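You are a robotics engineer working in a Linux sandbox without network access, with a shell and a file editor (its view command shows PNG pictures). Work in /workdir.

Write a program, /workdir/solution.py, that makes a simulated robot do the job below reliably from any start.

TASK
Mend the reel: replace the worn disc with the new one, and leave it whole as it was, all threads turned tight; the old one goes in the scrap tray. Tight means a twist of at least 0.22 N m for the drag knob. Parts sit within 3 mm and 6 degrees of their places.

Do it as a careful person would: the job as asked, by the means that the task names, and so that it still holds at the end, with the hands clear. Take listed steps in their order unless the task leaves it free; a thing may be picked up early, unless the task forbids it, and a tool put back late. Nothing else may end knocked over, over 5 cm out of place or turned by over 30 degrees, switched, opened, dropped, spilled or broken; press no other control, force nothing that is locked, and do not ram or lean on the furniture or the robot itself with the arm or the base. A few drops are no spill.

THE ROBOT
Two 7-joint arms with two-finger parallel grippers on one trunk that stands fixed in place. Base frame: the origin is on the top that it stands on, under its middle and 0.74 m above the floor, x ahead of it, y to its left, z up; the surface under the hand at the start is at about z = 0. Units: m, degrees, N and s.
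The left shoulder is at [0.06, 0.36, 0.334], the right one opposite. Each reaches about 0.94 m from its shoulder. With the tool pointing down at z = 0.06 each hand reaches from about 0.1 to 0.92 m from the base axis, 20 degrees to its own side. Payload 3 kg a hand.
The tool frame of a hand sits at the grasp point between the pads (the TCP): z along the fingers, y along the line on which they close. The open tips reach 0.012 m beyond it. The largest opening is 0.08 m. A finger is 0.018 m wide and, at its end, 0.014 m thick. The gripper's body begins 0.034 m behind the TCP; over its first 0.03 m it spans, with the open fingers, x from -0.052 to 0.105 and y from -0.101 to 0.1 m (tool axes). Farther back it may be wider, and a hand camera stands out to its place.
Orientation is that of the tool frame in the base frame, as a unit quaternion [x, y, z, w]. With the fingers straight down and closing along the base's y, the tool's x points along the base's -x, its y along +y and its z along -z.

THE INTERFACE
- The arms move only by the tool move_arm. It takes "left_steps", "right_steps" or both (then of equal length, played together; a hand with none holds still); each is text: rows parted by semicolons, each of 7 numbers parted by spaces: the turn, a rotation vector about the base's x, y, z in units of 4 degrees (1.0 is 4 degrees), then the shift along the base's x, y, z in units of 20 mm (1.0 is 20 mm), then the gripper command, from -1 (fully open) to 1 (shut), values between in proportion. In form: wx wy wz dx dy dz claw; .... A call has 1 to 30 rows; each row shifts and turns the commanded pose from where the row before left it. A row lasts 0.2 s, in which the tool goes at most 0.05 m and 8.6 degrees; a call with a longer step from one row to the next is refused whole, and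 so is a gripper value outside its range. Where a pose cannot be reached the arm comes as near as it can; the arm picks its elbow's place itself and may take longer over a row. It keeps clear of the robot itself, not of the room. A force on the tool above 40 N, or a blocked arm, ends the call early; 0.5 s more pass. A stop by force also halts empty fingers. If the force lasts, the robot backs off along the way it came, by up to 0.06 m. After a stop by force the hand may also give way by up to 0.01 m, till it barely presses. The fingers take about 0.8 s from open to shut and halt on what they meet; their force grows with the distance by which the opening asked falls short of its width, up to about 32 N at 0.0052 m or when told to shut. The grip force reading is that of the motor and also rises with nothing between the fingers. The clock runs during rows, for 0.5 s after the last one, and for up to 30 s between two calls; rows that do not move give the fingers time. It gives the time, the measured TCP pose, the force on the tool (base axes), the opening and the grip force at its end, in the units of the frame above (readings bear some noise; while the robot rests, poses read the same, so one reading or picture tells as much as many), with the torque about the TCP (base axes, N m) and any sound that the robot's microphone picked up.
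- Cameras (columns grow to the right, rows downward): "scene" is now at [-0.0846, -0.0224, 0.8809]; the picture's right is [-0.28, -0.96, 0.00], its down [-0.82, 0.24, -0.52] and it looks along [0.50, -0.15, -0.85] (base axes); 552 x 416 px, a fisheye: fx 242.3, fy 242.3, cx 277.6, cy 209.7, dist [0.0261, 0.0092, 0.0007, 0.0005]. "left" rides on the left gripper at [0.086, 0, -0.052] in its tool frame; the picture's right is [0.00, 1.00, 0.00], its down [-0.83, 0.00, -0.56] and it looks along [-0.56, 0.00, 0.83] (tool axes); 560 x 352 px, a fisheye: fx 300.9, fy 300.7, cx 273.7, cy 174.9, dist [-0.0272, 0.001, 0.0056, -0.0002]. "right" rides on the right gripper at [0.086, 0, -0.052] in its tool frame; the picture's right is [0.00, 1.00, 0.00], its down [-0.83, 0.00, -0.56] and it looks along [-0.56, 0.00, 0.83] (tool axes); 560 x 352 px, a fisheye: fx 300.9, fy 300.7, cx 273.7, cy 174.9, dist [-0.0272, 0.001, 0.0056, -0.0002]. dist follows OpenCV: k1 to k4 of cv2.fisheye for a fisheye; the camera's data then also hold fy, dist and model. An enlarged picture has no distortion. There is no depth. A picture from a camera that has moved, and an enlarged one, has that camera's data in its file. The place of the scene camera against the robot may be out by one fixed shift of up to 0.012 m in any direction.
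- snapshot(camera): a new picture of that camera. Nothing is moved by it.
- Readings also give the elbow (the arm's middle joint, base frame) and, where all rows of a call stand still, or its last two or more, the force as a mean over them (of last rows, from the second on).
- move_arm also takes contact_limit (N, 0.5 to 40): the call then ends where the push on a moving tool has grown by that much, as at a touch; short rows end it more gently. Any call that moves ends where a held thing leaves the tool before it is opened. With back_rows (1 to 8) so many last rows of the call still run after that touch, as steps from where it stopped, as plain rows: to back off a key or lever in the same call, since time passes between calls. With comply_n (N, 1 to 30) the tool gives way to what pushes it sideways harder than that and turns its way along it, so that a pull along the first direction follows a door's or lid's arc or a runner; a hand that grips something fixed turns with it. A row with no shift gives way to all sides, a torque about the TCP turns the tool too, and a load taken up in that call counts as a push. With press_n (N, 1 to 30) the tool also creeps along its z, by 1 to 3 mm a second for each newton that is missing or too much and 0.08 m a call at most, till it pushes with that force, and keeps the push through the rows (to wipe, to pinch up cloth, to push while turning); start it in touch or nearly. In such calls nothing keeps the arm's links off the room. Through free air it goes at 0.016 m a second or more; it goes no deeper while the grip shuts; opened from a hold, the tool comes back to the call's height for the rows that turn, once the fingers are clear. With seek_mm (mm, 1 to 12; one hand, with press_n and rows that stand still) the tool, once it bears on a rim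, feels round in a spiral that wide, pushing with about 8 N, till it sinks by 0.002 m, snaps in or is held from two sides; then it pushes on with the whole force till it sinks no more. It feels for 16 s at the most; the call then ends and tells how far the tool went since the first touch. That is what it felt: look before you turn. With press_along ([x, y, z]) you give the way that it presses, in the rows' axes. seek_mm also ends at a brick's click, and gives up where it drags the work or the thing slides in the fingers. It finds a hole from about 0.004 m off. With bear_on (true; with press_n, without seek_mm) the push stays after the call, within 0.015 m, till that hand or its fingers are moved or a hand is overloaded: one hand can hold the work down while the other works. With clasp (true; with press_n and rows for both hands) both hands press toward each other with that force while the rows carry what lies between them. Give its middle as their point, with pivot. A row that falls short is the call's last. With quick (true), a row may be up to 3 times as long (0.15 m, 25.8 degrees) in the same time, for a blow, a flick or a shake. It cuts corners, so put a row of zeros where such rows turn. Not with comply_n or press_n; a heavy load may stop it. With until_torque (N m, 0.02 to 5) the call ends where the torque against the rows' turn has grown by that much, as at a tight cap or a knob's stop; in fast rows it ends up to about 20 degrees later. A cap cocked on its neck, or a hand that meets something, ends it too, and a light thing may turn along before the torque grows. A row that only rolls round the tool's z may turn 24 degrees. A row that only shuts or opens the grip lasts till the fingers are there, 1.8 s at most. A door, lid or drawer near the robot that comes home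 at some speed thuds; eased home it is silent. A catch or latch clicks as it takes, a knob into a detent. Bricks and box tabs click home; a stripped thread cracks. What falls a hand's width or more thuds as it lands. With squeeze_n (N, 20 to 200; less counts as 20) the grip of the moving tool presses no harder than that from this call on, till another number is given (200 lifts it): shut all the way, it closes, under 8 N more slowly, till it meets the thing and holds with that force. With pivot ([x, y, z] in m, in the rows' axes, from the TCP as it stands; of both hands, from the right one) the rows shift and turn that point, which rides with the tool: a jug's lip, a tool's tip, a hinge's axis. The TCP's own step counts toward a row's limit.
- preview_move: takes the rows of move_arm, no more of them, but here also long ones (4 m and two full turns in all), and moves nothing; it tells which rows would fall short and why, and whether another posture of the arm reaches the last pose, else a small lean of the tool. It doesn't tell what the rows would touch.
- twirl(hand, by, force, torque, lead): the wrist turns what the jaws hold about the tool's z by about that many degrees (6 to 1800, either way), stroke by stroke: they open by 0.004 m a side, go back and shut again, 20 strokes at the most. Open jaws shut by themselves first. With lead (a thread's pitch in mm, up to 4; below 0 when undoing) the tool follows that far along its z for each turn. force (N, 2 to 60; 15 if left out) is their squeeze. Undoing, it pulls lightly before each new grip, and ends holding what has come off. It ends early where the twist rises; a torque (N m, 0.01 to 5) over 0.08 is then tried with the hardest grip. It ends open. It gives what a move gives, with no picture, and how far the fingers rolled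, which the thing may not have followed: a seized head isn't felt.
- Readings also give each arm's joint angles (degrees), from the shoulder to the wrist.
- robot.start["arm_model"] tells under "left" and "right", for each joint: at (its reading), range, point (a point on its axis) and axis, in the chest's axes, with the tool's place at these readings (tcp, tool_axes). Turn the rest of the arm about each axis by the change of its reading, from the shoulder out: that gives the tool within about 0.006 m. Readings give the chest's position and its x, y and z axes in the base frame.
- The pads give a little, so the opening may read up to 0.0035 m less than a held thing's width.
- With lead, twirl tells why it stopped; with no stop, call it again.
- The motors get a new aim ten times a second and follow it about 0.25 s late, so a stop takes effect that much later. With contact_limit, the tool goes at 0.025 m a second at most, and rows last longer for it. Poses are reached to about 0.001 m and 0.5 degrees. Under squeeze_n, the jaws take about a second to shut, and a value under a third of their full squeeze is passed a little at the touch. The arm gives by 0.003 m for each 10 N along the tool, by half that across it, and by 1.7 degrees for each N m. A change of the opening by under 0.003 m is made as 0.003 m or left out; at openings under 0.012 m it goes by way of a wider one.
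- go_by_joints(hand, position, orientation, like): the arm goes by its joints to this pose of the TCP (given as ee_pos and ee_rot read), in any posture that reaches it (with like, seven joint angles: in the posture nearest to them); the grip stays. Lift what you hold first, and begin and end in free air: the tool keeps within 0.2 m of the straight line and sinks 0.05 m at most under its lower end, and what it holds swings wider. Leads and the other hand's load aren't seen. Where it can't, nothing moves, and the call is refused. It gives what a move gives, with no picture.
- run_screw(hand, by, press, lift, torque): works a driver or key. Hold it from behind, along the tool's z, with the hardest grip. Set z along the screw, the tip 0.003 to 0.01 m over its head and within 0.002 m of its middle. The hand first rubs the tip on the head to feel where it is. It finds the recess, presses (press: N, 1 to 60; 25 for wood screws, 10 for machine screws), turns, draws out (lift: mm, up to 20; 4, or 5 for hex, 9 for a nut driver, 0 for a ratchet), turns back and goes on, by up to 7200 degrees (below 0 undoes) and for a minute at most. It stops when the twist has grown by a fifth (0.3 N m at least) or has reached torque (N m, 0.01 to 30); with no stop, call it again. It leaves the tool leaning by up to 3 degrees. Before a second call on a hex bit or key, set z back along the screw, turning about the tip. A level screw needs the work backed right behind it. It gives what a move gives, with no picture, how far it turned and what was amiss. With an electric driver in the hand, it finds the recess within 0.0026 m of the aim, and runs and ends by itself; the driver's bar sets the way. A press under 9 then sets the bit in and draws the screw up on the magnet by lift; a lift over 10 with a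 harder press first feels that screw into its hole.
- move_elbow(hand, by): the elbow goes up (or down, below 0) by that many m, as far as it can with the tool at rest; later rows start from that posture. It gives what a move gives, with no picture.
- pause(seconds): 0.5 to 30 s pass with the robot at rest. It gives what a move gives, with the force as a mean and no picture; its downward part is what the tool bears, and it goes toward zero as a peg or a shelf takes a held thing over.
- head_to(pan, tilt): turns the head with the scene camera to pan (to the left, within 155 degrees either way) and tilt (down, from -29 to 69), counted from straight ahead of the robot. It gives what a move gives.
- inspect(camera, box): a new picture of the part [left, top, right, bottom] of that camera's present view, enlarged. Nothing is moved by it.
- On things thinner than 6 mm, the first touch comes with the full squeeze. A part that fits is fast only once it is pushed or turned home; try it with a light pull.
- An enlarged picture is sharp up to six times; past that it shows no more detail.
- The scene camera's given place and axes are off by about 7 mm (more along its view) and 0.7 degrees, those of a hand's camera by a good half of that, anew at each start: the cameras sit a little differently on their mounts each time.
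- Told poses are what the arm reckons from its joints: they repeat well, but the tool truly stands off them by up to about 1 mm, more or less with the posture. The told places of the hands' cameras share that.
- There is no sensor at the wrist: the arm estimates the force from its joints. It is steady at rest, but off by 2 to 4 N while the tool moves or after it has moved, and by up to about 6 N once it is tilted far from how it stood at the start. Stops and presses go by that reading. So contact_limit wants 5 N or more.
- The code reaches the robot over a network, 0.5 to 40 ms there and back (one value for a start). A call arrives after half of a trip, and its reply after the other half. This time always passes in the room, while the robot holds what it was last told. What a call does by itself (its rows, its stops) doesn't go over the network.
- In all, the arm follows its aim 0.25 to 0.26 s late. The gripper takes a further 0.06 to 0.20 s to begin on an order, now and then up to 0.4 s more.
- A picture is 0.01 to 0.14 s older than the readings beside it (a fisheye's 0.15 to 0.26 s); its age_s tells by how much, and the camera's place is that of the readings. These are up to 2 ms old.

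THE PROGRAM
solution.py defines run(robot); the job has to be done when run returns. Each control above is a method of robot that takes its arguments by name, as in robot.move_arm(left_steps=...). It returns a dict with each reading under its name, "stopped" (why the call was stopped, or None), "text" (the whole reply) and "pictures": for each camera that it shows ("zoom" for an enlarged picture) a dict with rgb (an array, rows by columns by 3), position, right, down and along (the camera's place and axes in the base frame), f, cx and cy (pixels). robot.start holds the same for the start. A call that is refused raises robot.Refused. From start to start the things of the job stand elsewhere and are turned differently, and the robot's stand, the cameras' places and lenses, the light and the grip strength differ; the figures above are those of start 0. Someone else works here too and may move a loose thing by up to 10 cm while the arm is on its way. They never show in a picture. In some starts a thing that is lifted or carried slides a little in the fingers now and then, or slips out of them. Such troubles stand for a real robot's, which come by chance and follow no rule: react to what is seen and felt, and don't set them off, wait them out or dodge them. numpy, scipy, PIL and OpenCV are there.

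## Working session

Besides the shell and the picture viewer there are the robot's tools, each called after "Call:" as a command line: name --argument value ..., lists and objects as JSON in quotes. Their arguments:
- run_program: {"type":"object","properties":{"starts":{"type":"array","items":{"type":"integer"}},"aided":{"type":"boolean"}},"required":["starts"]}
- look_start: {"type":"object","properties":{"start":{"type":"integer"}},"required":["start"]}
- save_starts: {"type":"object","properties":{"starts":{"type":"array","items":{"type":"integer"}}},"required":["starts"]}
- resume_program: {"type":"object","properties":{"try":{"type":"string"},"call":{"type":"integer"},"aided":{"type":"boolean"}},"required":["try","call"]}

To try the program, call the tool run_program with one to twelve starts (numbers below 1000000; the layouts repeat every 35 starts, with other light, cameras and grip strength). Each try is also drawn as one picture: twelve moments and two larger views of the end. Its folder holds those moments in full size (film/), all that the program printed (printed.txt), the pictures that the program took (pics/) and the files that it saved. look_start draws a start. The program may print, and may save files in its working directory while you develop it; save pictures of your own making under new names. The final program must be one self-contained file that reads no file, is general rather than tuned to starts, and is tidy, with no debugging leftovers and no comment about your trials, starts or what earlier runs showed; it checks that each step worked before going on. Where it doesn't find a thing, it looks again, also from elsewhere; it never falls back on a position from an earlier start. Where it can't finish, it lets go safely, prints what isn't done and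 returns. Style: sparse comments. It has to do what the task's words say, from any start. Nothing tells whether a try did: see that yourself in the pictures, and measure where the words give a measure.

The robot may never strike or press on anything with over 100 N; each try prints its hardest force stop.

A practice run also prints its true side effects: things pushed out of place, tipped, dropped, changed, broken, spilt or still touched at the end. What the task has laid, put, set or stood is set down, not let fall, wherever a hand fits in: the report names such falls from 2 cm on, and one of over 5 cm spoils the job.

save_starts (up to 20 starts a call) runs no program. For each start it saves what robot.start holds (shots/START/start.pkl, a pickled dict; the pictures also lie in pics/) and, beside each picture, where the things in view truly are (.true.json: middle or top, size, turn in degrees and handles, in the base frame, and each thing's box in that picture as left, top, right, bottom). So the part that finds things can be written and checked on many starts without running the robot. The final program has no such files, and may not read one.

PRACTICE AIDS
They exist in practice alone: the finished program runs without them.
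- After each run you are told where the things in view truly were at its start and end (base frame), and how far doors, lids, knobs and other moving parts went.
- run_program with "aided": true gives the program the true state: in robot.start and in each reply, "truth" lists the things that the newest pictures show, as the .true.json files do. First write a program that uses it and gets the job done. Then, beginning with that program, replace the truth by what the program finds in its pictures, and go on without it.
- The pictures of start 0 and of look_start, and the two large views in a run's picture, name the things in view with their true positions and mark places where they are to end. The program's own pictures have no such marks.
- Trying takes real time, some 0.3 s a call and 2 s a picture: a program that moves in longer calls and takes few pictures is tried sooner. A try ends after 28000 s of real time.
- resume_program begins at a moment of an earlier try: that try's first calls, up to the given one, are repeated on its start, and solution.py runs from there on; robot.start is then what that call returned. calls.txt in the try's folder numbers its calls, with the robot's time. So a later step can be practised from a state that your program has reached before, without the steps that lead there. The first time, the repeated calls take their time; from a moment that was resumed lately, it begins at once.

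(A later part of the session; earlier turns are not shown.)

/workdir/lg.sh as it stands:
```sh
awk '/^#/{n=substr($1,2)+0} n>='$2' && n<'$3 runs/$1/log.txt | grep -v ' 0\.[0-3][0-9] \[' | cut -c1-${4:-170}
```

```bash
cd /workdir && cat src/arm.py src/plan.py dev.py
```

```text
@dataclass
class Hold:
    """How a part sits in the fingers."""
    part: Part
    lean: float
    ahead: float  # from the TCP to its axis
    twist: float = 0  # its yaw less the tool's
    droop: float = 0  # how much lower its rim hangs for being askew

    @classmethod
    def planned(cls, part, lean):
        return cls(part, lean, 0.004 * np.sign(lean))

    def place(self, pose):
        """The part's place with the tool at that pose."""
        return np.r_[local(pose[[0, 1, 3]], self.ahead), pose[3] + self.twist, pose[2] - self.part.grip, 0, 0]

    def pose(self, place, yaw):
        """The tool's pose with the part at that place."""
        height = place[3] + self.part.grip + 0.003 * (self.lean != 0 and not self.part.lean)
        return np.r_[local([*place[:2], yaw], -self.ahead), height, yaw, self.lean]

    def balls(self):
        """Spheres round the part's foot, in tool axes."""
        part = self.part
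        rim = ring(part.radius - 0.008, 0, 12)[:, :3]
        spine = np.outer(np.linspace(-1, 1, 7), [CRANK_ARM if part is CRANK else part.radius / 2, 0, 0])
        centres = np.r_[rim, rim / 2, spine] + [self.ahead, 0, 0.008 - part.grip]
        return np.c_[centres @ attitude(0, self.lean), np.full(len(centres), 0.012)]


class Arm:
    def __init__(self, robot, name, readings):
        self.robot, self.name, self.readings = robot, name, readings
        self.chain = Chain(robot.start["arm_model"][name], np.array(readings["chest position"]))
        self.camera = Camera(robot, name, robot.start["pictures"][name], self)
        self.claw, self.hold = -1.0, None
        self.aim, self.aim_tool = self.read("ee_pos"), self.tool
        x, y = SHOULDER[name]
        self.foot = [block(x, y, 0.33, radius=0.06), block(x - 0.04, y, 0.165, (0.04, 0), 0.1)]

    def read(self, key):
        return np.array(self.readings[f"{self.name}_{key}"], float)

    @property
    def joints(self):
        return np.radians(self.read("joint angles"))

    @property
    def tool(self):
        return Rotation.from_quat(self.read("ee_rot")).as_matrix()

    @property
    def height(self):
        return self.read("ee_pos")[2]

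    @property
    def pose(self):
        """The commanded pose, from which all rows count."""
        x = self.aim_tool[:, 0]
        return np.r_[self.aim, np.degrees([np.arctan2(x[1], x[0]), np.arcsin(x[2])])]

    def update(self, reply, by_rows=True):
        """Takes in the reply to a move; tells whether the move ran to its end."""
        self.readings.update(reply)
        done = not reply["stopped"] and "out of reach" not in reply["text"]
        if not (done and by_rows):
            self.aim, self.aim_tool = self.read("ee_pos"), self.tool
        if self.hold and (self.read("opening") < 0.6 * self.hold.part.width or self.read("gripper_force") < 8):
            hold, self.hold = self.hold, None
            raise Dropped(hold.part, hold.place(self.pose))
        return done

    def steps(self, poses):
        poses = np.array(poses)
        tools = np.concatenate([[self.aim_tool], attitude(poses[:, 3], poses[:, 4])])
        turns = Rotation.from_matrix(tools[1:] @ tools[:-1].transpose(0, 2, 1)).as_rotvec(degrees=True)
        return np.c_[turns, np.diff([self.aim, *poses[:, :3]], axis=0)]

    def rows(self, steps):
        rows = np.c_[steps / [4, 4, 4, 0.02, 0.02, 0.02], np.full(len(steps), self.claw)]
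        return {f"{self.name}_steps": "; ".join(" ".join(f"{v:.4f}" for v in row) for row in rows)}

    def play(self, steps, **options):
        """Runs the steps (turn in degrees, shift in metres); tells whether all of them ran."""
        for some in np.split(np.array(steps, float), range(30, len(steps), 30)):
            reply = self.robot.move_arm(**self.rows(some), **options)
            for step in some:
                self.aim, self.aim_tool = self.aim + step[3:], rotation(np.radians(step[:3])) @ self.aim_tool
            if not self.update(reply, "press_n" not in options):
                return False
        return True

    def can_follow(self, path):
        try:
            return "short" not in self.robot.preview_move(**self.rows(self.steps(legs(path, 3))))["text"]
        except self.robot.Refused:
            return False

    def follow(self, path, step=None, **options):
        poses, step = [], step or (0.016 if self.hold else 0.026)
        for a, b in zip(path, path[1:]):
            length, turn = np.linalg.norm(b[:3] - a[:3]), np.linalg.norm(b[3:] - a[3:])
            if length or turn or not poses:
                poses += [*np.linspace(a, b, int(max(length / step, turn / 7.5)) + 2)[1:], b]
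        done = self.play(self.steps(poses), **options)
        if not options:
            self.trim()
        return done

    def trim(self):
        """In free air, brings the aim in line with the reading, which may itself be a millimetre off."""
        error = self.read("ee_pos") - self.aim
        self.aim = self.aim + error - np.clip(error, -0.001, 0.001) / 2

    def take_posture(self, pose, joints):
        orientation = Rotation.from_matrix(attitude(*pose[3:])).as_quat()
        try:
            reply = self.robot.go_by_joints(hand=self.name, position=pose[:3].tolist(),
                                            orientation=orientation.tolist(), like=np.degrees(joints).tolist())
        except self.robot.Refused:
            return False
        return self.update(reply, by_rows=False)

    def nearest(self, pose):
        return turned(pose, 360 * round((self.pose[3] - pose[3]) / 360))

    def move(self, pose, step=None, **options):
        return self.follow([self.pose, self.nearest(pose)], step, **options)

    def lower(self, pose):
        """Lines up over the pose and sinks to it, unless something is in the way."""
        pose = self.nearest(pose)
        return self.follow([self.pose, raised(pose, 0.8 * (self.aim[2] - pose[2])), pose], 0.004, contact_limit=8)

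    def lift(self, height):
        done = self.move(raised(self.pose, height - self.aim[2]), 0.005, contact_limit=12)
        self.trim()
        return done

    def tug(self):
        """Pulls up lightly; tells whether the tool rose."""
        before = self.height
        self.play([[0, 0, 0, 0, 0, 0.002]] * 2)
        return self.height > before + 0.0015

    def press(self, **options):
        """Presses down for a moment; tells whether the tool sank."""
        before = self.height
        self.play(np.zeros((8, 6)), press_n=8, press_along=[0, 0, -1], **options)
        return self.height < before - 0.002

    def set_down(self, height):
        """Sinks till the held part bears, which it should at that height; gives how much higher it does."""
        for _ in range(4):
            self.move(raised(self.pose, height - SLIDE - self.aim[2]), 0.002, contact_limit=6)
            if self.height < height + 0.0015 or not self.press():
                break
        return self.height - height

    def roll(self, angle, rate, **options):
        """Turns about the upright tool's axis and follows the thread."""
        count = int(abs(angle) / rate) + 1
        return self.play(np.tile([0, 0, angle, 0, 0, angle / 360 * PITCH], (count, 1)) / count, **options)

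    def swing(self, pose, angle):
        """Turns the open hand by about that angle, to a pose nearby."""
        angle += wrap(pose[3] - self.pose[3] - angle)
        count = int(abs(angle) / 24) + 1
        self.play([*self.steps([turned(pose, -angle)]), *[[0, 0, angle / count, 0, 0, 0]] * count, [0] * 6])
        self.trim()

    def open(self, width):
        self.claw, self.hold = 1 - 2 * min(width, 0.08) / 0.08, None
        self.play(np.zeros((2, 6)))

    def grip(self, part, squeeze=30):
        self.claw = 1.0
        self.play(np.zeros((3, 6)), squeeze_n=squeeze)
        if abs(self.read("opening") - part.width) > 0.003:
            raise Mishap(f"the fingers have missed the {part.name}")


# Finding clear ways

def crowding(room, own):
    return np.exp(-room / 0.012) + np.exp(-own / 0.015)


class Bench:
    """What stands where, and clear ways between it."""

    def __init__(self, arms):
        self.arms = arms
        self.places, self.reserved, self.shunned = {}, {}, []
        self.random = np.random.default_rng(0)
        self.mast = [block(0, 0, 1, radius=0.03), block(0, 0, 0.05, radius=0.05)]
        self.trunk = self.mast + [b for arm in arms for b in arm.foot]

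    @property
    def reel(self):
        return self.places[REEL]

    @property
    def stack(self):
        """The parts on the spindle, from the bottom up."""
        threaded = [part for part in PARTS if part in self.places and self.on_spindle(self.places[part])]
        return sorted(threaded, key=lambda part: self.places[part][3])

    def on_spindle(self, place):
        return apart(place, self.reel) < 0.0045

    def blocks(self, without=None):
        found = [b for thing, place in self.places.items() if thing is not without for b in placed(thing.solids, place)]
        return found if LEAFLET in self.places else found + [block(0, 0, LEAFLET_TOP, (2, 2))]

    def around(self, place):
        """What is in the way of a hand that handles a part at that place."""
        snug = 0.072 if self.on_spindle(place) else 0.001
        return [b for b in self.blocks() if b[2] > place[3] + 0.003 and apart(b, place) > snug]

    def grid(self, step):
        """Places all over the part of the bench that belongs to the job."""
        u, v = lattice([-0.03, 0], [0.27, 0.45], [step, step]).T
        return np.c_[local(self.reel, u, v).T, np.tile([self.reel[2], 0, 0, 0], (len(u), 1))]

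    def ground(self, thing, places):
        """Those of the places where the thing can stand, each at the height of what lies there."""
        places[:, 3] = 0
        if thing not in PARTS:
            return places
        behind_leaflet = placed([block(0.31, 0, LEAFLET_TOP, (0.3, 0.22))], self.places[LEAFLET])
        for b in self.blocks(thing) + behind_leaflet:
            if min(b[3:5]) + b[5] > 0.01:
                places[:, 3] = np.maximum(places[:, 3], b[2] * (flat_gap(places, b) <= 0))
        return places[places[:, 3] < SPINDLE_TIP]

    def gaps(self, arm, postures, hand, blocks):
        """Clearances of the arm from the things around, and from the robot itself."""
        other = next(a for a in self.arms if a is not arm)
        balls = arm.chain.balls(postures, hand)
        links = balls[..., UPPER_ARM:LINKS, :]
        room = np.minimum(gap_to_blocks(links, self.blocks()), (links[..., 2] - links[..., 3]).min(-1)) - 0.01
        room = np.minimum(room, gap_to_blocks(balls[..., LINKS:, :], blocks))
        own = np.min([gap_to_blocks(balls, self.mast) - 0.005,
                      gap_to_blocks(balls, other.foot) - 0.02,
                      gap_between(balls, other.chain.balls(other.joints, hand_balls(0.08))) - 0.025,
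                      gap_to_blocks(balls[..., WRIST - 2:, :], arm.foot) - 0.01,
                      gap_between(balls[..., WRIST:, :], balls[..., :UPPER_ARM, :]) - 0.02], 0)
        return room, own

    def strain(self, arm, postures, miss, hand, blocks):
        """A cost for each row of postures; infinite where the arm can't take them up."""
        room, own = (g.min(1) for g in self.gaps(arm, postures, hand, blocks))
        slack = arm.chain.slack(postures).min(1)
        elbow = np.minimum(postures[..., 3] - 0.6, 2.85 - postures[..., 3]).min(1)
        costs = crowding(room, own) + sum(np.exp(-v / 0.12) for v in (slack, elbow, postures[..., 5].min(1)))
        return np.where((miss.max(1) < 0.002) & (room > 0) & (own > -0.015), costs, np.inf)

    def rank(self, arm, goals, opening, costs, blocks):
        """The goals that the arm can take up, best first, each with a posture, its own cost and its strain.

        A goal is a row of poses that the arm is to pass through.
        """
        if not len(goals):
            return []
        goals, costs, hand = np.array(goals, float), np.zeros(len(goals)) + costs, hand_balls(opening)
        balls = carried(hand, goals[..., :3], attitude(goals[..., 3], goals[..., 4]))
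        room, own = gap_to_blocks(balls, blocks).min(1), gap_to_blocks(balls, self.trunk).min(1)
        keep = [i for i in np.argsort(costs + crowding(room, own)) if room[i] > 0 and own[i] > 0][:120]
        if not keep:
            return []
        keep, back, swivel = (a.ravel() for a in np.meshgrid(keep, [0, 360], [-0.7, -0.35, 0, 0.35, 0.7]))
        goals, costs = goals[keep], costs[keep]
        _, _, tcp, tool = arm.chain.forward(EASY_POSTURE)
        start = np.r_[tcp, np.degrees(np.arctan2(tool[1, 0], tool[0, 0])), 0]
        goals[..., 3] += (start[3] + (goals[:, 0, 3] - start[3]) % 360 - back - goals[:, 0, 3])[:, None]
        first = arm.chain.follow(EASY_POSTURE, np.linspace(start, goals[:, 0], 6, axis=1), swivel)[0][:, -1]
        postures, miss = arm.chain.follow(first, legs(goals, 5))
        strain, fit = np.full(len(goals), np.inf), miss.max(1) < 0.002
        strain[fit] = self.strain(arm, postures[fit], miss[fit], hand, blocks)
        totals, best = costs + strain + 0.2 * np.abs(swivel) + np.abs(first - arm.joints)[:, 6] / 25, []
        while len(best) < 8 and totals.min() < np.inf:
            i = totals.argmin()
            best.append((goals[i], first[i], costs[i], strain[i]))
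            totals[np.abs(first - first[i]).max(1) < 0.3] = np.inf
            totals[apart(goals[:, 0].T, goals[i, 0]) < 0.06] += 0.1
        return best

    def stopovers(self, a, b, count):
        """Points to pass between two poses: over the line between them, and scattered over the bench."""
        low, high = sorted((a[2], b[2]))
        points = self.random.uniform([0.14, -0.5, low - 0.1], [0.55, 0.4, max(high, 0.42)], (count, 3))
        points[:, 2] = np.maximum(points[:, 2], self.random.choice([low, high], count))
        direct = [(*(a + s * (b - a))[:2], max(z, high)) for s in (0, 0.5, 1) for z in (0, 0.12, 0.19, 0.26, 0.38)]
        points[:len(direct)] = direct
        return points

    def passing(self, arm, postures):
        """Clearances of the arm with its fingers and its load as they are now."""
        hand = hand_balls(arm.read("opening"))
        return self.gaps(arm, postures, np.r_[hand, arm.hold.balls()] if arm.hold else hand, self.blocks())

    def hazard(self, arm, postures, miss):
        """A cost for each passage through a row of postures; its ends may be closer to things than its middle."""
        room, own = self.passing(arm, postures)
        tcp = arm.chain.forward(postures)[2]
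        needed = np.full(room.shape, 0.012)
        for end in (0, -1):
            away = np.linalg.norm(tcp - tcp[:, [end]], axis=-1)
            needed = np.minimum(needed, room[:, [end]] - 0.002 + 0.05 * away)
        clear = (miss.max(1) < 0.003) & (room > needed).all(1) & (own.min(1) > np.minimum(-0.018, own[:, 0] - 0.003))
        lengths = np.linalg.norm(np.diff(tcp, axis=1), axis=-1)
        if arm.hold:
            leaflet = flat_gap(tcp[:, 1:], placed(LEAFLET.solids, self.places[LEAFLET])[0]) - arm.hold.part.radius
            lengths *= 1 + 15 * tcp[:, 1:, 2] + 10 * (leaflet < 0.01)
        swings = (np.diff(postures[..., :6], axis=1) ** 2).sum((1, 2)) / 2
        cramp = np.exp(-arm.chain.slack(postures).min(1) / 0.05)
        return np.where(clear, lengths.sum(1) + swings + cramp + crowding(room.min(1) - 0.01, own.min(1)), np.inf)

    def ways(self, arm, goal, posture, hand, blocks, most):
        """The best clear paths for rows from here through the goal, with their costs, that end in no more strain."""
        here = arm.pose
        tools = arm.chain.forward(np.linspace(arm.joints, posture, 20))[3]
        turn = wrap(np.diff(np.degrees(np.arctan2(tools[:, 1, 0], tools[:, 0, 0])))).sum()
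        goal = turned(goal, 360 * np.round((here[3] + turn - goal[0, 3]) / 360))
        paths = []
        for point in self.stopovers(here, goal[0], 50):
            for share, rise in ((0.5, (1, 1)), (0, (1, 1)), (0, self.random.random(2))):
                up, over = (raised(p, r * (point[2] - p[2])) for p, r in zip((here, goal[0]), rise))
                turns = [np.r_[point, (here + s * (goal[0] - here))[3:]] for s in (share, 1 - share)]
                paths.append([here, up, *turns, over, *goal])
        paths = np.array(paths)
        postures, miss = arm.chain.follow(arm.joints, legs(paths, 12))
        strain = self.strain(arm, postures[:, 60::2], miss[:, 60:], hand, blocks)
        fit = np.flatnonzero(strain < most)
        costs = strain[fit] + self.hazard(arm, postures[fit, :61], miss[fit]) if len(fit) else []
        return [(costs[i], paths[fit[i]]) for i in np.argsort(costs)[:4] if costs[i] < np.inf]

    def travel(self, arm, paths, end):
        """Follows, up to the pose numbered end, the first of the paths that the arm can follow; gives the rest."""
        for path in paths:
            if arm.can_follow(path):
                if not arm.follow(path[:end + 1]) or np.linalg.norm(arm.read("ee_pos") - path[end, :3]) > 0.005:
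                    raise Mishap(f"the {arm.name} arm was held up")
                return path[end:]

    def change_posture(self, arm, goal, posture):
        """Goes by rows into free air, by the joints to a posture that suits the goal, and by rows to the goal."""
        points, ends = self.stopovers(arm.pose, goal[0], 120), []
        for pose, joints in ((arm.pose, arm.joints), (goal[0], posture)):
            paths = np.array([[pose, raised(pose, rise * (p[2] - pose[2])), [*p, pose[3], lean * pose[4]]]
                              for p in points for rise, lean in ((1, 1), self.random.random(2))])
            postures, miss = arm.chain.follow(joints, legs(paths, 12))
            last = postures[:, -1]
            room, own = self.passing(arm, last)
            costs = self.hazard(arm, postures, miss) + crowding(room - 0.04, own - 0.02)
            costs[(room < 0.04) | (own < 0.01) | (arm.chain.slack(last) < 0.1)] = np.inf
            order = np.argsort(costs)[:np.isfinite(costs).sum()]
            ends.append([(costs[i], paths[i], last[i]) for i in np.r_[order[:8], order[8:80:6]]])
        pairs = [(a, b) for a in ends[0] for b in ends[1]]
        if not pairs:
            return None
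        room, own = (g.min(1) for g in self.passing(arm, np.array([np.linspace(a[2], b[2], 25) for a, b in pairs])))
        costs = np.array([a[0] + b[0] + np.linalg.norm(a[1][2, :3] - b[1][2, :3]) for a, b in pairs])
        costs += crowding(room - 0.05, own - 0.01)
        for i in [i for i in np.argsort(costs) if room[i] > 0.035 and own[i] > 0][:10]:
            (_, out, _), (_, back, joints) = pairs[i]
            if self.travel(arm, [out], 2) is not None:
                changed = arm.take_posture(back[-1], joints)
                return self.travel(arm, [np.r_[back[::-1], goal[1:]]], 2) if changed else None

    def reach(self, arm, goals, opening, costs=0, blocks=None):
        """Takes the arm to the first pose of the best goal, and gives that goal."""
        hand, blocks = hand_balls(opening), blocks or self.blocks()
        ranked = self.rank(arm, goals, opening, costs, blocks)

        def by_rows(choices, most):
            ways = [(cost + more, path) for goal, posture, cost, _ in choices
                    for more, path in self.ways(arm, goal, posture, hand, blocks, most)]
            return self.travel(arm, [path for _, path in sorted(ways, key=lambda way: way[0])], 5)

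        reached = by_rows(ranked[:4], ranked[0][3] + 1.2) if ranked else None
        for choice in ranked:
            if reached is None:
                reached = self.change_posture(arm, *choice[:2])
            if reached is None:
                reached = by_rows([choice], np.inf)
        if reached is None:
            raise OutOfReach(f"the {arm.name} arm finds no clear way")
        return reached

    def headroom(self, arm):
        """The height, straight above the tool, at which the hand and its load are free."""
        hand = np.r_[hand_balls(arm.read("opening")), arm.hold.balls() if arm.hold else np.zeros((0, 4))]
        points = arm.aim + np.outer(np.arange(0, 0.11, 0.005), [0, 0, 1])
        gaps = gap_to_blocks(carried(hand, points, arm.tool), self.blocks() + [block(0, 0, 0.03, (2, 2))])
        return points[np.minimum(gaps, 0.012).argmax(), 2]

    def free_spots(self, part):
        """Places on the bare bench where the left arm can take a part up again, and a cost for each."""
        others = self.blocks(part) + self.trunk + self.shunned
        others += [b for p, place in self.reserved.items() for b in placed(p.solids, place)]
        others += [block(*place[:2], 0, radius=0.045) for p, place in self.places.items() if p in (NEW, WORN)]
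        places = np.concatenate([self.grid(0.02) + [0, 0, yaw, 0, 0, 0] for yaw in range(0, 360, 45)])
        ends = np.stack([local(places.T, s * CRANK_ARM * (part is CRANK)).T for s in (-1, 0, 1)], 1)
        gap = np.min([flat_gap(ends, b).min(1) for b in others], 0) - part.radius
        reach = apart(places.T, SHOULDER["left"])
        costs = apart(places.T, self.reel) + np.exp(-gap / 0.015) + 0.05 * self.random.random(len(places))
        costs += np.exp((0.33 - reach) / 0.04) + np.exp((reach - 0.78) / 0.04)
        costs += np.exp(1 - np.min([flat_gap(places, b) for b in self.trunk], 0) / 0.06)
        keep = (gap > 0.012) & (reach > 0.32) & (reach < 0.78) & (places[:, 0] > 0.08)
        return places[keep], costs[keep]




import time as _time, pickle as _pickle, traceback as _tb
NAMES={KNOB:'drag knob',COLLAR:'brass collar',CRANK:'reel crank',SPOOL:'line spool',WORN:'worn disc',NEW:'new disc',TRAY:'scrap'}
class Log:
    def __init__(s,robot):
        s.r=robot; s.start=robot.start; s.Refused=robot.Refused; s.f=open('log.txt','w'); s.n=0; s.last=dict(robot.start); s.T={}; s.seen={}; s.job=None
        s.note_truth(robot.start); Log.it=s
    def note(s,*a):
        s.f.write('>> '+' '.join(str(np.round(np.float64(x),4).tolist()) if isinstance(x,(np.ndarray,float,np.floating)) else str(x) for x in a).replace(', ',' ')+'\n'); s.f.flush()
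    def note_truth(s,r):
        out=[]
        for t in r.get('truth') or []:
            s.T[t['name']]=t; d=f"{t['name']} {t.get('centre',t.get('top'))} y{t['yaw']} t{t.get('tilt')}"
            if s.seen.get(t['name'])!=d: out.append(d); s.seen[t['name']]=d
        if out: s.f.write('      TRUTH '+'; '.join(out)+'\n')
    def raw(s,name,k): return getattr(s.r,name)(**k)
    def __getattr__(s,name):
        def call(**k):
            s.n+=1
            try: r=s.raw(name,k)
            except s.Refused as e:
                s.f.write(f'#{s.n} {name} {str(k)[:100]} REFUSED {e}\n'); s.f.flush(); raise
            h=k.get('hand') or ('right' if 'right_steps' in k else 'left')
            kk=' '.join(f'{b.count(";")+1}r' if a.endswith('_steps') else f'{a[:7]}={b}' for a,b in k.items() if a not in('position','orientation','like','hand','press_along'))
            if h+'_ee_pos' in r:
                s.last.update(r); M=Rotation.from_quat(r[h+'_ee_rot']).as_matrix()
                e=np.degrees([np.arctan2(M[1,0],M[0,0]),np.arcsin(M[2,0]),np.arcsin(M[2,1])])
                extra=[l for l in r['text'].split('\n') if not l.startswith(('time_s','left_','right_','chest','head pan','stops so far')) and 'joints allow' not in l]
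                extra=' | '.join(extra).replace('the force on the tool changed by as much as was asked','TOUCH').split('; the commanded')[0]
                held=s.job and getattr(s.job,h).hold
                s.f.write(f"#{s.n} {name[:2]} {h[0]}{'*' if held else ''} {kk} t{r['time_s']:.0f} {r[h+'_ee_pos']} [{e[0]:.1f} {e[1]:.0f}] F{r[h+'_ft_force']} Tz{r[h+'_ft_torque'][2]} o{r[h+'_opening']} g{r[h+'_gripper_force']} {extra[:200]}\n".replace(', ',' '))
            elif name=='preview_move' and 'short' in r['text']:
                s.f.write(f"#{s.n} {name} {kk} {r['text'][:200]}\n")
            s.note_truth(r); s.f.flush()
            return r
        return call
def hook(cls,name):
    def deco(f):
        orig=getattr(cls,name); setattr(cls,name,lambda *a,**k:f(orig,*a,**k))
    return deco
@hook(Camera,'look')
def _(orig,s,point,radius):
    v=orig(s,point,radius); L=Log.it; p=v.picture; v.tag=f'p{L.n:04d} {s.name}'
    _pickle.dump(dict(pic={**p,'rgb':cv2.imencode('.jpg',p['rgb'],[cv2.IMWRITE_JPEG_QUALITY,97])[1]},position=v.position,axes=v.axes,truth=list(L.T.values()),camera=s.name,point=point,
        tag=_tb.extract_stack()[-3].name,places={t.name:q.copy() for t,q in L.job.places.items()},last={a:b for a,b in L.last.items() if a.startswith(('left_','right_'))}),open(f'p{L.n:04d}.pkl','wb'))
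    return v
@hook(View,'match')
def _(orig,s,thing,places,step):
    t0=_time.time(); p,l=orig(s,thing,places,step); t=Log.it.T.get(NAMES.get(thing)); e=''
    if t: e='err '+str(np.round(1000*np.r_[p[:2]-t.get('centre',t.get('top'))[:2],p[3]-t.get('foot_top_z',[0])[0]],1).tolist())
    Log.it.note('see',s.tag,thing.name,f'{l:.2f}',foot(p),np.round(p[[2,4,5]]),e,f'{_time.time()-t0:.1f}s')
    return p,l
@hook(Job,'next_step')
def _(orig,s):
    r=orig(s); Log.it.note('STEP',r and (r[0].__name__,r[1].name)); return r
@hook(Job,'note')
def _(orig,s,m):
    Log.it.note('MISHAP',m); print(f'#{Log.it.n}',end=' '); orig(s,m)
@hook(Job,'__init__')
def _(orig,s,robot):
    orig(s,robot); Log.it.job=s
final_run=run
def run(robot):
    t0=_time.process_time(); R=Log(robot); final_run(R); print('t',R.last['time_s'],'cpu',round(_time.process_time()-t0))
```

Call:
run_program --starts '[77,150,122,89,71,73,76,79,81,84]' --aided true

```text
start 77: the program ran to its end; ended at 1247 s after 529 calls; force stops 0; side effects: none; picture: runs/025_start77/film.png
truly, at the start (base frame, m): new disc middle [0.039, -0.213, 0.005], turned -21.0 degrees; line spool middle [0.22, -0.1, 0.058], turned -90.0 degrees; reel crank middle [0.22, -0.1, 0.091], turned -90.0 degrees; brass collar middle [0.22, -0.1, 0.092], turned -90.0 degrees; drag knob middle [0.22, -0.1, 0.109], turned -90.0 degrees; scrap top [0.079, 0.172, 0.004], turned -111.0 degrees; leaflet middle [0.499, -0.191, 0.133], turned -82.0 degrees
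truly, at the end (base frame, m): 
#136 Setback: the spool left the fingers.
DROP r19 -> r35 z36 t173 #185 Setback: the worn disc left the fingers.
DROP r105 -> r168 z11 t167 #259 Setback: the new disc left the fingers.
DROP r106 #299 Setback: the spool left the fingers.
#357 Setback: the left arm was held up.
Stopped, as the spool is nowhere to be seen. Not done: fitting the spool, fitting the crank, fitting the brass collar, fitting the drag knob.
t 1247.2 cpu 396

start 150: the program ran to its end; ended at 718 s after 362 calls; force stops 0; side effects: none; picture: runs/025_start150/film.png
truly, at the start (base frame, m): new disc middle [0.319, -0.186, 0.005], turned 179.0 degrees; line spool middle [0.226, -0.057, 0.058], turned -45.0 degrees; reel crank middle [0.226, -0.057, 0.091], turned -45.0 degrees; brass collar middle [0.226, -0.057, 0.092], turned -45.0 degrees; drag knob middle [0.226, -0.057, 0.109], turned -45.0 degrees; scrap top [0.024, 0.165, 0.004], turned -76.0 degrees; leaflet middle [0.413, 0.13, 0.133], turned -46.0 degrees
truly, at the end (base frame, m): new disc middle [0.226, -0.057, 0.033], turned -137.0 degrees; line spool middle [0.226, -0.057, 0.058], turned -46.0 degrees; reel crank middle [0.211, -0.181, 0.013], turned -33.0 degrees; brass collar middle [0.389, -0.121, 0.005], turned -171.0 degrees; drag knob middle [0.307, -0.089, 0.032], turned -163.0 degrees; worn disc middle [0.023, 0.165, 0.009], turned -26.0 degrees; scrap top [0.024, 0.165, 0.004], turned -76.0 degrees
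DROP r87 -> r87 z32 t0 #96 Setback: the drag knob left the fingers.
DROP r15 -> r125 z13 t0 #130 Setback: the crank left the fingers.
#151 Setback: the spool left the fingers.
DROP r83 #223 Setback: the new disc left the fingers.
#276 Setback: no hand gets at the crank.
#288 Setback: no hand gets at the crank.
#300 Setback: no hand gets at the crank.
#312 Setback: no hand gets at the crank.
#324 Setback: no hand gets at the crank.
#336 Setback: no hand gets at the crank.
#348 Setback: no hand gets at the crank.
Stopped, as the crank doesn't get where it should. Not done: fitting the crank, fitting the brass collar, fitting the drag knob.
t 715.0 cpu 148

start 122: the program ran to its end; ended at 986 s after 470 calls; force stops 0; side effects: none; picture: runs/025_start122/film.png
truly, at the start (base frame, m): new disc middle [0.39, -0.141, 0.005], turned -154.0 degrees; line spool middle [0.226, -0.057, 0.058], turned -45.0 degrees; reel crank middle [0.226, -0.057, 0.091], turned -45.0 degrees; drag knob middle [0.226, -0.057, 0.109], turned -45.0 degrees; scrap top [0.005, 0.197, 0.004], turned -9.0 degrees; leaflet middle [0.407, 0.137, 0.133], turned -34.0 degrees
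truly, at the end (base frame, m): new disc middle [0.39, -0.141, 0.005], turned -154.0 degrees; line spool middle [0.307, -0.222, 0.02], turned -90.0 degrees; reel crank middle [0.341, -0.271, 0.013], turned 57.0 degrees; drag knob middle [0.402, -0.05, 0.012], turned -88.0 degrees; worn disc middle [0.226, -0.057, 0.033], turned -27.0 degrees; scrap top [0.005, 0.197, 0.004], turned -9.0 degrees
DROP r29 -> r30 z89 t0 #110 Setback: the brass collar left the fingers.
#141 Setback: the fingers have missed the brass collar.
DROP r15 -> r174 z13 t0 #167 Setback: the crank left the fingers.
DROP r32 -> r185 z20 t180 #216 Setback: the spool left the fingers.
Stopped, as the spool is nowhere to be seen. Not done: fitting the new disc, fitting the spool, fitting the crank, fitting the brass collar, fitting the drag knob, scrapping the worn disc.
t 985.8 cpu 286

start 89: the program ran to its end; ended at 874 s after 378 calls; force stops 0; side effects: none; picture: runs/025_start89/film.png
truly, at the start (base frame, m): new disc middle [0.288, -0.399, 0.005], turned 5.0 degrees; line spool middle [0.17, -0.15, 0.058], turned -90.0 degrees; reel crank middle [0.17, -0.15, 0.091], turned -90.0 degrees; brass collar middle [0.17, -0.15, 0.092], turned -90.0 degrees; drag knob middle [0.17, -0.15, 0.109], turned -90.0 degrees; scrap top [0.149, 0.125, 0.004], turned -58.0 degrees; leaflet middle [0.46, -0.066, 0.133], turned -89.0 degrees
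truly, at the end (base frame, m): new disc middle [0.288, -0.399, 0.005], turned 5.0 degrees; line spool middle [0.17, -0.15, 0.058], turned -90.0 degrees; reel crank middle [0.17, -0.15, 0.091], turned -90.0 degrees; brass collar middle [0.17, -0.15, 0.093], turned -90.0 degrees; drag knob middle [0.311, -0.077, 0.014], turned -114.0 degrees; scrap top [0.149, 0.125, 0.004], turned -58.0 degrees
DROP r13 -> r159 z14 t44 #99 Setback: the drag knob left the fingers.
Stopped, as the drag knob is nowhere to be seen. Not done: fitting the new disc, fitting the drag knob, scrapping the worn disc.
t 874.5 cpu 202

start 71: the program ran to its end; ended at 721 s after 328 calls; force stops 0; side effects: none; picture: runs/025_start71/film.png
truly, at the start (base frame, m): new disc middle [0.301, -0.385, 0.005], turned 143.0 degrees; line spool middle [0.32, -0.2, 0.058], turned -90.0 degrees; reel crank middle [0.32, -0.2, 0.091], turned -90.0 degrees; brass collar middle [0.32, -0.2, 0.092], turned -90.0 degrees; drag knob middle [0.32, -0.2, 0.109], turned -90.0 degrees; scrap top [0.214, -0.006, 0.004], turned -91.0 degrees; leaflet middle [0.579, -0.105, 0.133], turned -95.0 degrees
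truly, at the end (base frame, m): new disc middle [0.301, -0.385, 0.005], turned 143.0 degrees; line spool middle [0.32, -0.2, 0.058], turned -90.0 degrees; reel crank middle [0.32, -0.2, 0.091], turned -89.0 degrees; brass collar middle [0.32, -0.2, 0.093], turned -89.0 degrees; drag knob middle [0.433, 0.087, 0.014], turned 104.0 degrees; scrap top [0.214, -0.006, 0.004], turned -91.0 degrees
DROP r47 -> r308 z14 t45 #96 Setback: the drag knob left the fingers.
Stopped, as the drag knob is nowhere to be seen. Not done: fitting the new disc, fitting the drag knob, scrapping the worn disc.
t 720.9 cpu 180

start 73: the program ran to its end; ended at 1039 s after 440 calls; force stops 0; side effects: none; picture: runs/025_start73/film.png
truly, at the start (base frame, m): new disc middle [0.263, -0.276, 0.005], turned 101.0 degrees; line spool middle [0.22, -0.1, 0.058], turned -90.0 degrees; reel crank middle [0.22, -0.1, 0.091], turned -90.0 degrees; brass collar middle [0.22, -0.1, 0.092], turned -90.0 degrees; drag knob middle [0.22, -0.1, 0.109], turned -90.0 degrees; scrap top [0.133, 0.118, 0.004], turned -85.0 degrees; leaflet middle [0.434, -0.16, 0.133], turned -93.0 degrees
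truly, at the end (base frame, m): new disc middle [0.263, -0.276, 0.005], turned 101.0 degrees; line spool middle [0.22, -0.1, 0.058], turned -90.0 degrees; reel crank middle [0.324, -0.084, 0.012], turned -95.0 degrees; brass collar middle [0.29, 0.06, 0.005], turned 37.0 degrees; drag knob middle [0.282, 0.273, 0.012], turned -153.0 degrees; scrap top [0.133, 0.118, 0.004], turned -85.0 degrees
DROP r100 -> r379 z12 t180 #97 Setback: the drag knob left the fingers.
DROP r15 -> r106 z12 t90 #240 Setback: the crank left the fingers.
Stopped, as the crank is nowhere to be seen. Not done: fitting the new disc, fitting the crank, fitting the brass collar, fitting the drag knob, scrapping the worn disc.
t 1038.8 cpu 315

start 76: the program ran to its end; ended at 819 s after 351 calls; force stops 0; side effects: none; picture: runs/025_start76/film.png
truly, at the start (base frame, m): new disc middle [0.242, -0.196, 0.005], turned 130.0 degrees; line spool middle [0.27, -0.05, 0.058], turned -90.0 degrees; reel crank middle [0.27, -0.05, 0.091], turned -90.0 degrees; brass collar middle [0.27, -0.05, 0.092], turned -90.0 degrees; drag knob middle [0.27, -0.05, 0.109], turned -90.0 degrees; scrap top [0.129, 0.121, 0.004], turned -128.0 degrees; leaflet middle [0.508, -0.026, 0.133], turned -98.0 degrees
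truly, at the end (base frame, m): new disc middle [0.242, -0.197, 0.005], turned 131.0 degrees; line spool middle [0.27, -0.05, 0.058], turned -90.0 degrees; reel crank middle [0.292, -0.164, 0.011], turned -8.0 degrees; brass collar middle [0.518, 0.273, 0.005], turned -97.0 degrees; drag knob middle [0.322, -0.23, 0.012], turned 92.0 degrees; worn disc middle [0.27, -0.05, 0.033], turned -90.0 degrees; scrap top [0.129, 0.121, 0.004], turned -128.0 degrees
DROP r92 -> r92 z25 t0 #108 Setback: the brass collar left the fingers.
DROP r76 -> r116 z11 t108 #143 Setback: the crank left the fingers.
Stopped, as the crank is nowhere to be seen. Not done: fitting the new disc, fitting the crank, fitting the brass collar, fitting the drag knob, scrapping the worn disc.
t 819.3 cpu 208

start 79: the program ran to its end; ended at 1210 s after 563 calls; force stops 0; side effects: none; picture: runs/025_start79/film.png
truly, at the start (base frame, m): new disc middle [0.302, -0.419, 0.005], turned 123.0 degrees; line spool middle [0.27, -0.15, 0.058], turned -90.0 degrees; reel crank middle [0.27, -0.15, 0.091], turned -90.0 degrees; brass collar middle [0.27, -0.15, 0.092], turned -90.0 degrees; drag knob middle [0.27, -0.15, 0.109], turned -90.0 degrees; scrap top [0.242, 0.05, 0.004], turned -97.0 degrees; leaflet middle [0.514, -0.28, 0.133], turned -93.0 degrees; scrap tray middle [0.242, 0.05, 0.011], turned -97.0 degrees
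truly, at the end (base frame, m): new disc middle [0.27, -0.15, 0.033], turned -75.0 degrees; line spool middle [0.27, -0.15, 0.058], turned -90.0 degrees; reel crank middle [0.355, -0.003, 0.011], turned -57.0 degrees; brass collar middle [0.522, 0.208, 0.005], turned -90.0 degrees; drag knob middle [0.318, 0.073, 0.012], turned 157.0 degrees; worn disc middle [0.243, 0.05, 0.009], turned -7.0 degrees; scrap top [0.242, 0.05, 0.004], turned -97.0 degrees
DROP r83 -> r199 z12 t180 #97 Setback: the drag knob left the fingers.
DROP r115 -> r168 z20 t0 #146 Setback: the spool left the fingers.
DROP r102 -> r106 z16 t26 #195 Setback: the new disc left the fingers.
DROP r59 -> r169 z11 t108 #267 Setback: the crank left the fingers.
Stopped, as the crank is nowhere to be seen. Not done: fitting the crank, fitting the brass collar, fitting the drag knob.
t 1210.2 cpu 297

start 81: the program ran to its end; ended at 2576 s after 1337 calls; force stops 0; side effects: none; picture: runs/025_start81/film.png
truly, at the start (base frame, m): new disc middle [0.364, -0.214, 0.005], turned 151.0 degrees; line spool middle [0.226, -0.127, 0.058], turned -45.0 degrees; reel crank middle [0.226, -0.127, 0.091], turned -45.0 degrees; brass collar middle [0.226, -0.127, 0.092], turned -45.0 degrees; drag knob middle [0.226, -0.127, 0.109], turned -45.0 degrees; scrap top [0.133, 0.045, 0.004], turned -61.0 degrees; leaflet middle [0.366, 0.104, 0.133], turned -50.0 degrees
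truly, at the end (base frame, m): new disc middle [0.364, -0.214, 0.005], turned 151.0 degrees; line spool middle [0.259, -0.147, 0.082], turned -35.0 degrees; reel crank middle [0.317, -0.29, 0.013], turned -45.0 degrees; brass collar middle [0.432, -0.177, 0.005], turned 98.0 degrees; drag knob middle [0.375, -0.122, 0.012], turned -135.0 degrees; worn disc middle [0.227, -0.127, 0.033], turned -49.0 degrees; scrap top [0.133, 0.045, 0.004], turned -61.0 degrees
DROP r15 -> r39 z82 t69 #139 Setback: the spool left the fingers.
#351 Setback: the right arm was held up.
#356 Setback: the right arm was held up.
#363 Setback: the right arm was held up.
#365 Setback: the right arm was held up.
#489 Setback: the left arm was held up.
#716 Setback: the left arm was held up.
#956 Setback: the left arm was held up.
Stopped, as the spool is nowhere to be seen. Not done: fitting the new disc, fitting the spool, fitting the crank, fitting the brass collar, fitting the drag knob, scrapping the worn disc.
t 2576.3 cpu 687

start 84: the program ran to its end; ended at 1041 s after 500 calls; force stops 0; side effects: none; picture: runs/025_start84/film.png
truly, at the start (base frame, m): new disc middle [0.342, -0.276, 0.005], turned 162.0 degrees; line spool middle [0.297, -0.127, 0.058], turned -45.0 degrees; reel crank middle [0.297, -0.127, 0.091], turned -45.0 degrees; brass collar middle [0.297, -0.127, 0.092], turned -45.0 degrees; drag knob middle [0.297, -0.127, 0.109], turned -45.0 degrees; scrap top [0.105, 0.095, 0.004], turned -30.0 degrees; leaflet middle [0.487, 0.063, 0.133], turned -44.0 degrees
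truly, at the end (base frame, m): new disc middle [0.342, -0.276, 0.005], turned 162.0 degrees; line spool middle [0.297, -0.127, 0.058], turned -45.0 degrees; reel crank middle [0.254, 0.057, 0.011], turned 16.0 degrees; brass collar middle [0.417, -0.263, 0.005], turned 171.0 degrees; drag knob middle [0.459, -0.11, 0.014], turned 143.0 degrees; scrap top [0.105, 0.095, 0.004], turned -30.0 degrees
DROP r14 -> r122 z14 t44 #96 Setback: the drag knob left the fingers.
DROP r69 -> r189 z11 t108 #212 Setback: the crank left the fingers.
Stopped, as the crank is nowhere to be seen. Not done: fitting the new disc, fitting the crank, fitting the brass collar, fitting the drag knob, scrapping the worn disc.
t 1041.3 cpu 270
```

```bash
cd /workdir
cat src/kin.py; sh lg.sh 025_start150 262 277 230; for s in 77 81; do grep -B2 "held up" runs/025_start$s/log.txt | grep -v '^--' | grep '^#' | cut -c1-330; done
```

```text
# The arms

FOREARM = [(0.35, 0, 0.065), (0.28, 0, 0.065), (0.22, 0.01, 0.065), (0.15, 0.06, 0.05), (0.08, 0.08, 0.05),
           (0, 0.075, 0.06), (0, 0, 0.062)]
HAND = ([(0, 0, z, 0.05) for z in (-0.225, -0.18, -0.14)]
        + [(0, y, -0.13, 0.032) for y in (-0.06, 0.06)]
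        + [(0, y, -0.082, 0.031) for y in np.linspace(-0.074, 0.074, 5)]
        + [(0, y, -0.053, 0.021) for y in np.linspace(-0.083, 0.083, 9)]
        + [(0.088, y, -0.06, 0.02) for y in (-0.008, 0.008)] + [(0.055, 0, -0.078, 0.012)]
        + [(-0.04, y, z, 0.016) for y in (-0.007, 0.007) for z in (-0.056, -0.07)])
FINGER = [(0, 0.017, -0.026, 0.012), (0, 0.011, -0.011, 0.011), (0, 0.006, 0.003, 0.0105)]
UPPER_ARM, WRIST, LINKS = 6, 13, 16
EASY_POSTURE = np.radians([50, 25, 0, 105, 0, 50, -45])
SHOULDER = {"left": (0.06, 0.36), "right": (0.06, -0.36)}
REST = {"left": (0.34, 0.52, 0.44), "right": (0.28, -0.58, 0.44)}
SLIDE = 0.009  # how far a part may have slid down in the fingers


def hand_balls(opening):
    return np.array(HAND + [(x, s * (opening / 2 + y), z, r) for x, y, z, r in FINGER for s in (-1, 1)])


class Chain:
    """Kinematics of one arm, for many postures at once."""

    def __init__(self, model, chest):
        self.at = np.radians(model["at"])
        self.low, self.high = np.radians(model["range"]).T
        self.point = np.array(model["point"]) + chest
        self.axis = np.array(model["axis"])
        self.tcp = np.array(model["tcp"]) + chest
        self.tool = np.array(model["tool_axes"]).T

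    def slack(self, q):
        return np.minimum(q - self.low, self.high - q).min(-1)

    def forward(self, q):
        turns = rotation((q - self.at)[..., None] * self.axis)
        frame, point = np.eye(3), np.broadcast_to(self.point[0], q.shape[:-1] + (3,))
        points, axes = [], []
        for i, link in enumerate(np.diff([*self.point, self.tcp], axis=0)):
            frame = frame @ turns[..., i, :, :]
            points.append(point)
            axes.append(frame @ self.axis[i])
            point = point + frame @ link
        return np.stack(points, -2), np.stack(axes, -2), point, frame @ self.tool

    def follow(self, q, paths, swivel=None):
        """Postures along paths of poses, and by how much each pose is missed.

        Without a swivel (the slope of the elbow's axis) the joints move as little as they can, as under rows.
        """
        q = np.broadcast_to(q, (len(paths), 7))
        weight = 0.3 * (swivel is not None)
        low = np.where((np.arange(7) == 5) & (weight > 0), 0.1, self.low)
        postures, misses = [], []
        for poses in paths.transpose(1, 0, 2):
            aim = attitude(poses[:, 3], poses[:, 4])
            for _ in range(4):
                points, axes, tcp, tool = self.forward(q)
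                twist = np.cross(tool, aim, axis=1).sum(2) / 2
                slope = np.cross(axes, axes[:, 3:4])[..., 2:] * (np.arange(7) < 3)[:, None]
                error = np.c_[poses[:, :3] - tcp, 0.3 * twist, weight * ((swivel if weight else 0) - axes[:, 3, 2])]
                jac = np.concatenate([np.cross(axes, tcp[:, None] - points), 0.3 * axes, weight * slope], 2)
                for _ in range(2):
                    gram = jac.transpose(0, 2, 1) @ jac + 1e-4 * np.eye(7)
                    step = (jac @ np.linalg.solve(gram, error[..., None]))[..., 0]
                    jac[((q <= low) & (step < 0)) | ((q >= self.high) & (step > 0))] = 0
                q = np.clip(q + np.clip(step, -0.5, 0.5), low, self.high)
            postures.append(q)
            misses.append(np.linalg.norm(error[:, :6], axis=1))
        return np.stack(postures, 1), np.stack(misses, 1)

    def balls(self, q, hand):
        """Spheres (x, y, z, radius) that cover the arm: the links from the shoulder out, then the hand."""
        points, axes, tcp, tool = self.forward(q)
        p, a = np.moveaxis(points, -2, 0), np.moveaxis(axes, -2, 0)
        fore, side = a[4] * self.axis[0, 2], a[5] * self.axis[0, 2]
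        links = [(p[1] + s * a[1], 0.065) for s in (-0.065, 0, 0.065)]
        links += [(p[1] + s * (p[2] - p[1]), 0.065) for s in (0.3, 0.55, 0.8)]
        links += [(p[3] + s * a[3], 0.07) for s in (-0.05, 0.05)]
        links += [(p[4] - s * fore + t * side, r) for s, t, r in FOREARM]
        links += [((p[4] + tcp - 0.207 * tool[..., 2]) / 2, 0.06)]
        links = np.stack([np.concatenate([c, np.full_like(c[..., :1], r)], -1) for c, r in links], -2)
        return np.concatenate([links, carried(hand, tcp, tool)], -2).astype(np.float32)


#262 mo l* 30r t634 [0.2386 -0.0643 0.1693] [90.5 0] F[3.0 -1.3 -1.8] Tz-0.05 o0.0333 g28.2 
      TRUTH line spool [0.238, -0.064, 0.149] y-45.0 t0
#263 mo l* 2r t635 [0.2265 -0.0564 0.1693] [90.5 0] F[2.3 -1.7 -2.0] Tz0.06 o0.0333 g27.7 
      TRUTH line spool [0.226, -0.056, 0.149] y-45.0 t0
#264 mo l* 6r contact=8 t636 [0.2261 -0.057 0.1587] [90.5 0] F[1.7 -1.5 -1.6] Tz0.07 o0.0333 g28.2 
      TRUTH line spool [0.226, -0.056, 0.138] y-45.0 t0
#265 mo l* 30r contact=6 t643 [0.2263 -0.0573 0.0986] [90.5 0] F[1.4 -0.8 -1.7] Tz0.16 o0.0333 g27.1 
      TRUTH line spool [0.226, -0.057, 0.078] y-45.0 t0
#266 mo l* 16r contact=6 t646 [0.2265 -0.0573 0.0787] [90.5 0] F[0.9 -1.2 -1.7] Tz0.15 o0.0333 g28.0 stopped in row 12 (left hand): TOUCH
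      TRUTH line spool [0.226, -0.057, 0.058] y-45.0 t0
#267 mo l 2r t647 [0.2264 -0.0573 0.0786] [90.2 0] F[0.6 -1.1 -0.6] Tz0.11 o0.0413 g0.0 
      TRUTH line spool [0.226, -0.057, 0.058] y-46.0 t0
#268 mo l 19r contact=12 t651 [0.2267 -0.0568 0.1688] [90.2 0] F[1.9 -0.4 -1.6] Tz0.0 o0.0413 g0.0 
>> see p0269 left spool 0.78 [0.2269 -0.0575 0.038] [495.0 0.0 0.0] err [0.9 -0.5 0.0] 0.4s
>> STEP ('fit' 'crank')
#270 mo l 2r t653 [0.2267 -0.0567 0.1687] [90.2 0] F[1.9 -0.4 -1.6] Tz0.0 o0.0381 g0.0 
#271 mo l 2r t654 [0.2267 -0.0567 0.1687] [90.2 0] F[1.9 -0.4 -1.7] Tz0.0 o0.0381 g0.0 
#273 mo l 30r t663 [0.2824 0.2312 0.4391] [172.7 -0] F[0.7 -2.2 0.4] Tz0.01 o0.0381 g0.0 
#274 mo l 19r t667 [0.339 0.5191 0.4392] [-150.3 -0] F[1.6 -2.4 0.0] Tz0.09 o0.0381 g0.0 
#275 mo r 2r t669 [0.281 -0.5811 0.4394] [150.3 0] F[1.2 -0.3 -0.4] Tz0.01 o0.0385 g0.1 
#276 mo r 2r t670 [0.281 -0.5811 0.4394] [150.3 0] F[1.2 -0.3 -0.4] Tz0.02 o0.0385 g0.0 
>> MISHAP no hand gets at the crank
>> see p0277 scene leaflet 0.62 [0.3436 0.0661 0.0] [45.0 0.0 0.0]  0.7s
>> see p0278 scene scrap tray 0.82 [0.0215 0.1633 0.0] [105.0 0.0 0.0] err [-2.5 -1.7 0.0] 0.6s
>> see p0279 scene worn disc 0.80 [0.0219 0.1653 0.004] [514.0 0.0 0.0] err [-1.1 0.3 0.0] 0.8s
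>> see p0279 scene worn disc 0.82 [0.0217 0.1659 0.0011] [511.0 -1.0 6.0] err [-1.3 0.9 -2.9] 0.3s
>> see p0280 scene crank 0.70 [0.2107 -0.1823 0.0] [147.0 0.0 0.0] err [-0.3 -1.3 0.0] 1.5s
>> see p0280 scene crank 0.70 [0.2115 -0.1831 -0.0022] [147.0 -1.0 0.0] err [0.5 -2.1 -2.2] 0.3s
>> see p0281 scene crank 0.69 [0.2108 -0.1823 0.0] [147.0 0.0 0.0] err [-0.2 -1.3 0.0] 1.3s
>> see p0281 scene crank 0.70 [0.2104 -0.1827 0.0006] [147.0 -2.0 0.0] err [-0.6 -1.7 0.6] 0.2s
>> see p0282 scene brass collar 0.80 [0.3899 -0.1219 0.0] [360.0 0.0 0.0] err [0.9 -0.9 0.0] 0.1s
>> see p0282 scene brass collar 0.81 [0.3876 -0.1212 0.0055] [357.0 -0.0 -5.0] err [-1.4 -0.2 5.5] 0.1s
>> see p0283 scene drag knob 0.67 [0.3178 -0.0909 0.0] [14.0 0.0 0.0] err [10.8 -1.9 -20.0] 1.0s
>> see p0283 scene drag knob 0.67 [0.3178 -0.0905 0.0006] [14.0 1.0 -1.0] err [10.8 -1.5 -19.4] 0.2s
>> see p0284 scene spool 0.85 [0.2262 -0.0572 0.038] [458.0 0.0 0.0] err [0.2 -0.2 0.0] 0.3s
>> STEP ('fit' 'crank')
#356 mo l 30r t852 [0.3056 0.2255 0.3296] [-30.4 -0] F[0.8 0.8 -1.7] Tz-0.09 o0.08 g0.0 
#357 mo l 13r t854 [0.2418 0.15 0.1518] [-30.4 -0] F[0.8 0.4 0.6] Tz0.02 o0.08 g0.1 left hand out of reach approached as far as the arm can: row 12 (row 12: the arm would meet the robot's body; short by 0.003 m and 0.0 degrees)
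#349 preview_move 16r right hand would fall short: row 5, 6, 7, 8, 9, 10, 11, 12, 13, 14, 15, 16 (row 5: the arm would meet the robot's body; short by 0.086 m and 26.0 degrees; another posture of the arm reaches the last p
#351 mo r 30r t792 [-0.142 -0.1159 0.4402] [77.9 0] F[1.8 0.8 0.0] Tz-0.07 o0.08 g0.0 right hand out of reach approached as far as the arm can: row 16 (row 16: the arm would meet the robot's body; short by 0.021 m and 5.0 degrees)
#354 preview_move 16r right hand would fall short: row 5, 6, 7, 8, 9, 10 (row 5: the arm would meet the robot's body; short by 0.19 m and 38.0 degrees; another posture of the arm reaches the last pose)
#356 mo r 30r t796 [-0.1421 -0.1157 0.4401] [77.8 0] F[1.8 0.7 -0.1] Tz-0.07 o0.08 g0.1 right hand out of reach approached as far as the arm can: row 3 (row 3: the arm would meet the robot's body; short by 0.025 m and 6.0 degrees)
#361 preview_move 16r right hand would fall short: row 5, 6, 7, 8, 9, 10, 11 (row 5: the arm would meet the robot's body; short by 0.164 m and 48.0 degrees; another posture of the arm reaches the last pose)
#363 mo r 30r t799 [-0.1421 -0.1158 0.4401] [77.9 0] F[1.1 0.9 -0.5] Tz-0.01 o0.08 g0.1 right hand out of reach approached as far as the arm can: row 3 (row 3: the arm would meet the robot's body; short by 0.026 m and 6.0 degrees)
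#365 mo r 30r t803 [-0.142 -0.1157 0.4401] [77.9 0] F[1.0 0.7 -0.3] Tz-0.01 o0.08 g0.1 right hand out of reach approached as far as the arm can: row 3 (row 3: the arm would meet the robot's body; short by 0.025 m and 5.0 degrees)
#489 mo l 30r t1046 [0.3325 -0.3915 0.236] [59.7 -0] F[0.5 2.3 1.1] Tz-0.09 o0.0795 g0.0 left hand out of reach approached as far as the arm can: row 4 (row 4: the arm is stretched; short by 0.009 m and 0.0 degrees)
#715 mo l 30r t1493 [-0.1419 0.1199 0.4398] [15.1 0] F[-0.9 0.3 0.4] Tz-0.18 o0.0795 g0.1 
#716 mo l 30r t1496 [-0.1418 0.1191 0.4402] [-58.5 -0] F[-0.5 2.0 0.2] Tz-0.04 o0.0795 g0.0 left hand out of reach approached as far as the arm can: row 11 (row 11: the arm would meet the robot's body; short by 0.0 m and 5.0 degrees)
#955 mo l 30r t1922 [-0.1433 0.1191 0.4391] [15.5 0] F[0.1 0.6 0.6] Tz0.01 o0.0795 g0.0 
#956 mo l 30r t1925 [-0.1433 0.1186 0.4396] [-57.9 -0] F[-0.9 0.8 0.5] Tz0.01 o0.0795 g0.0 left hand out of reach approached as far as the arm can: row 11 (row 11: the arm would meet the robot's body; short by 0.0 m and 6.0 degrees)
```

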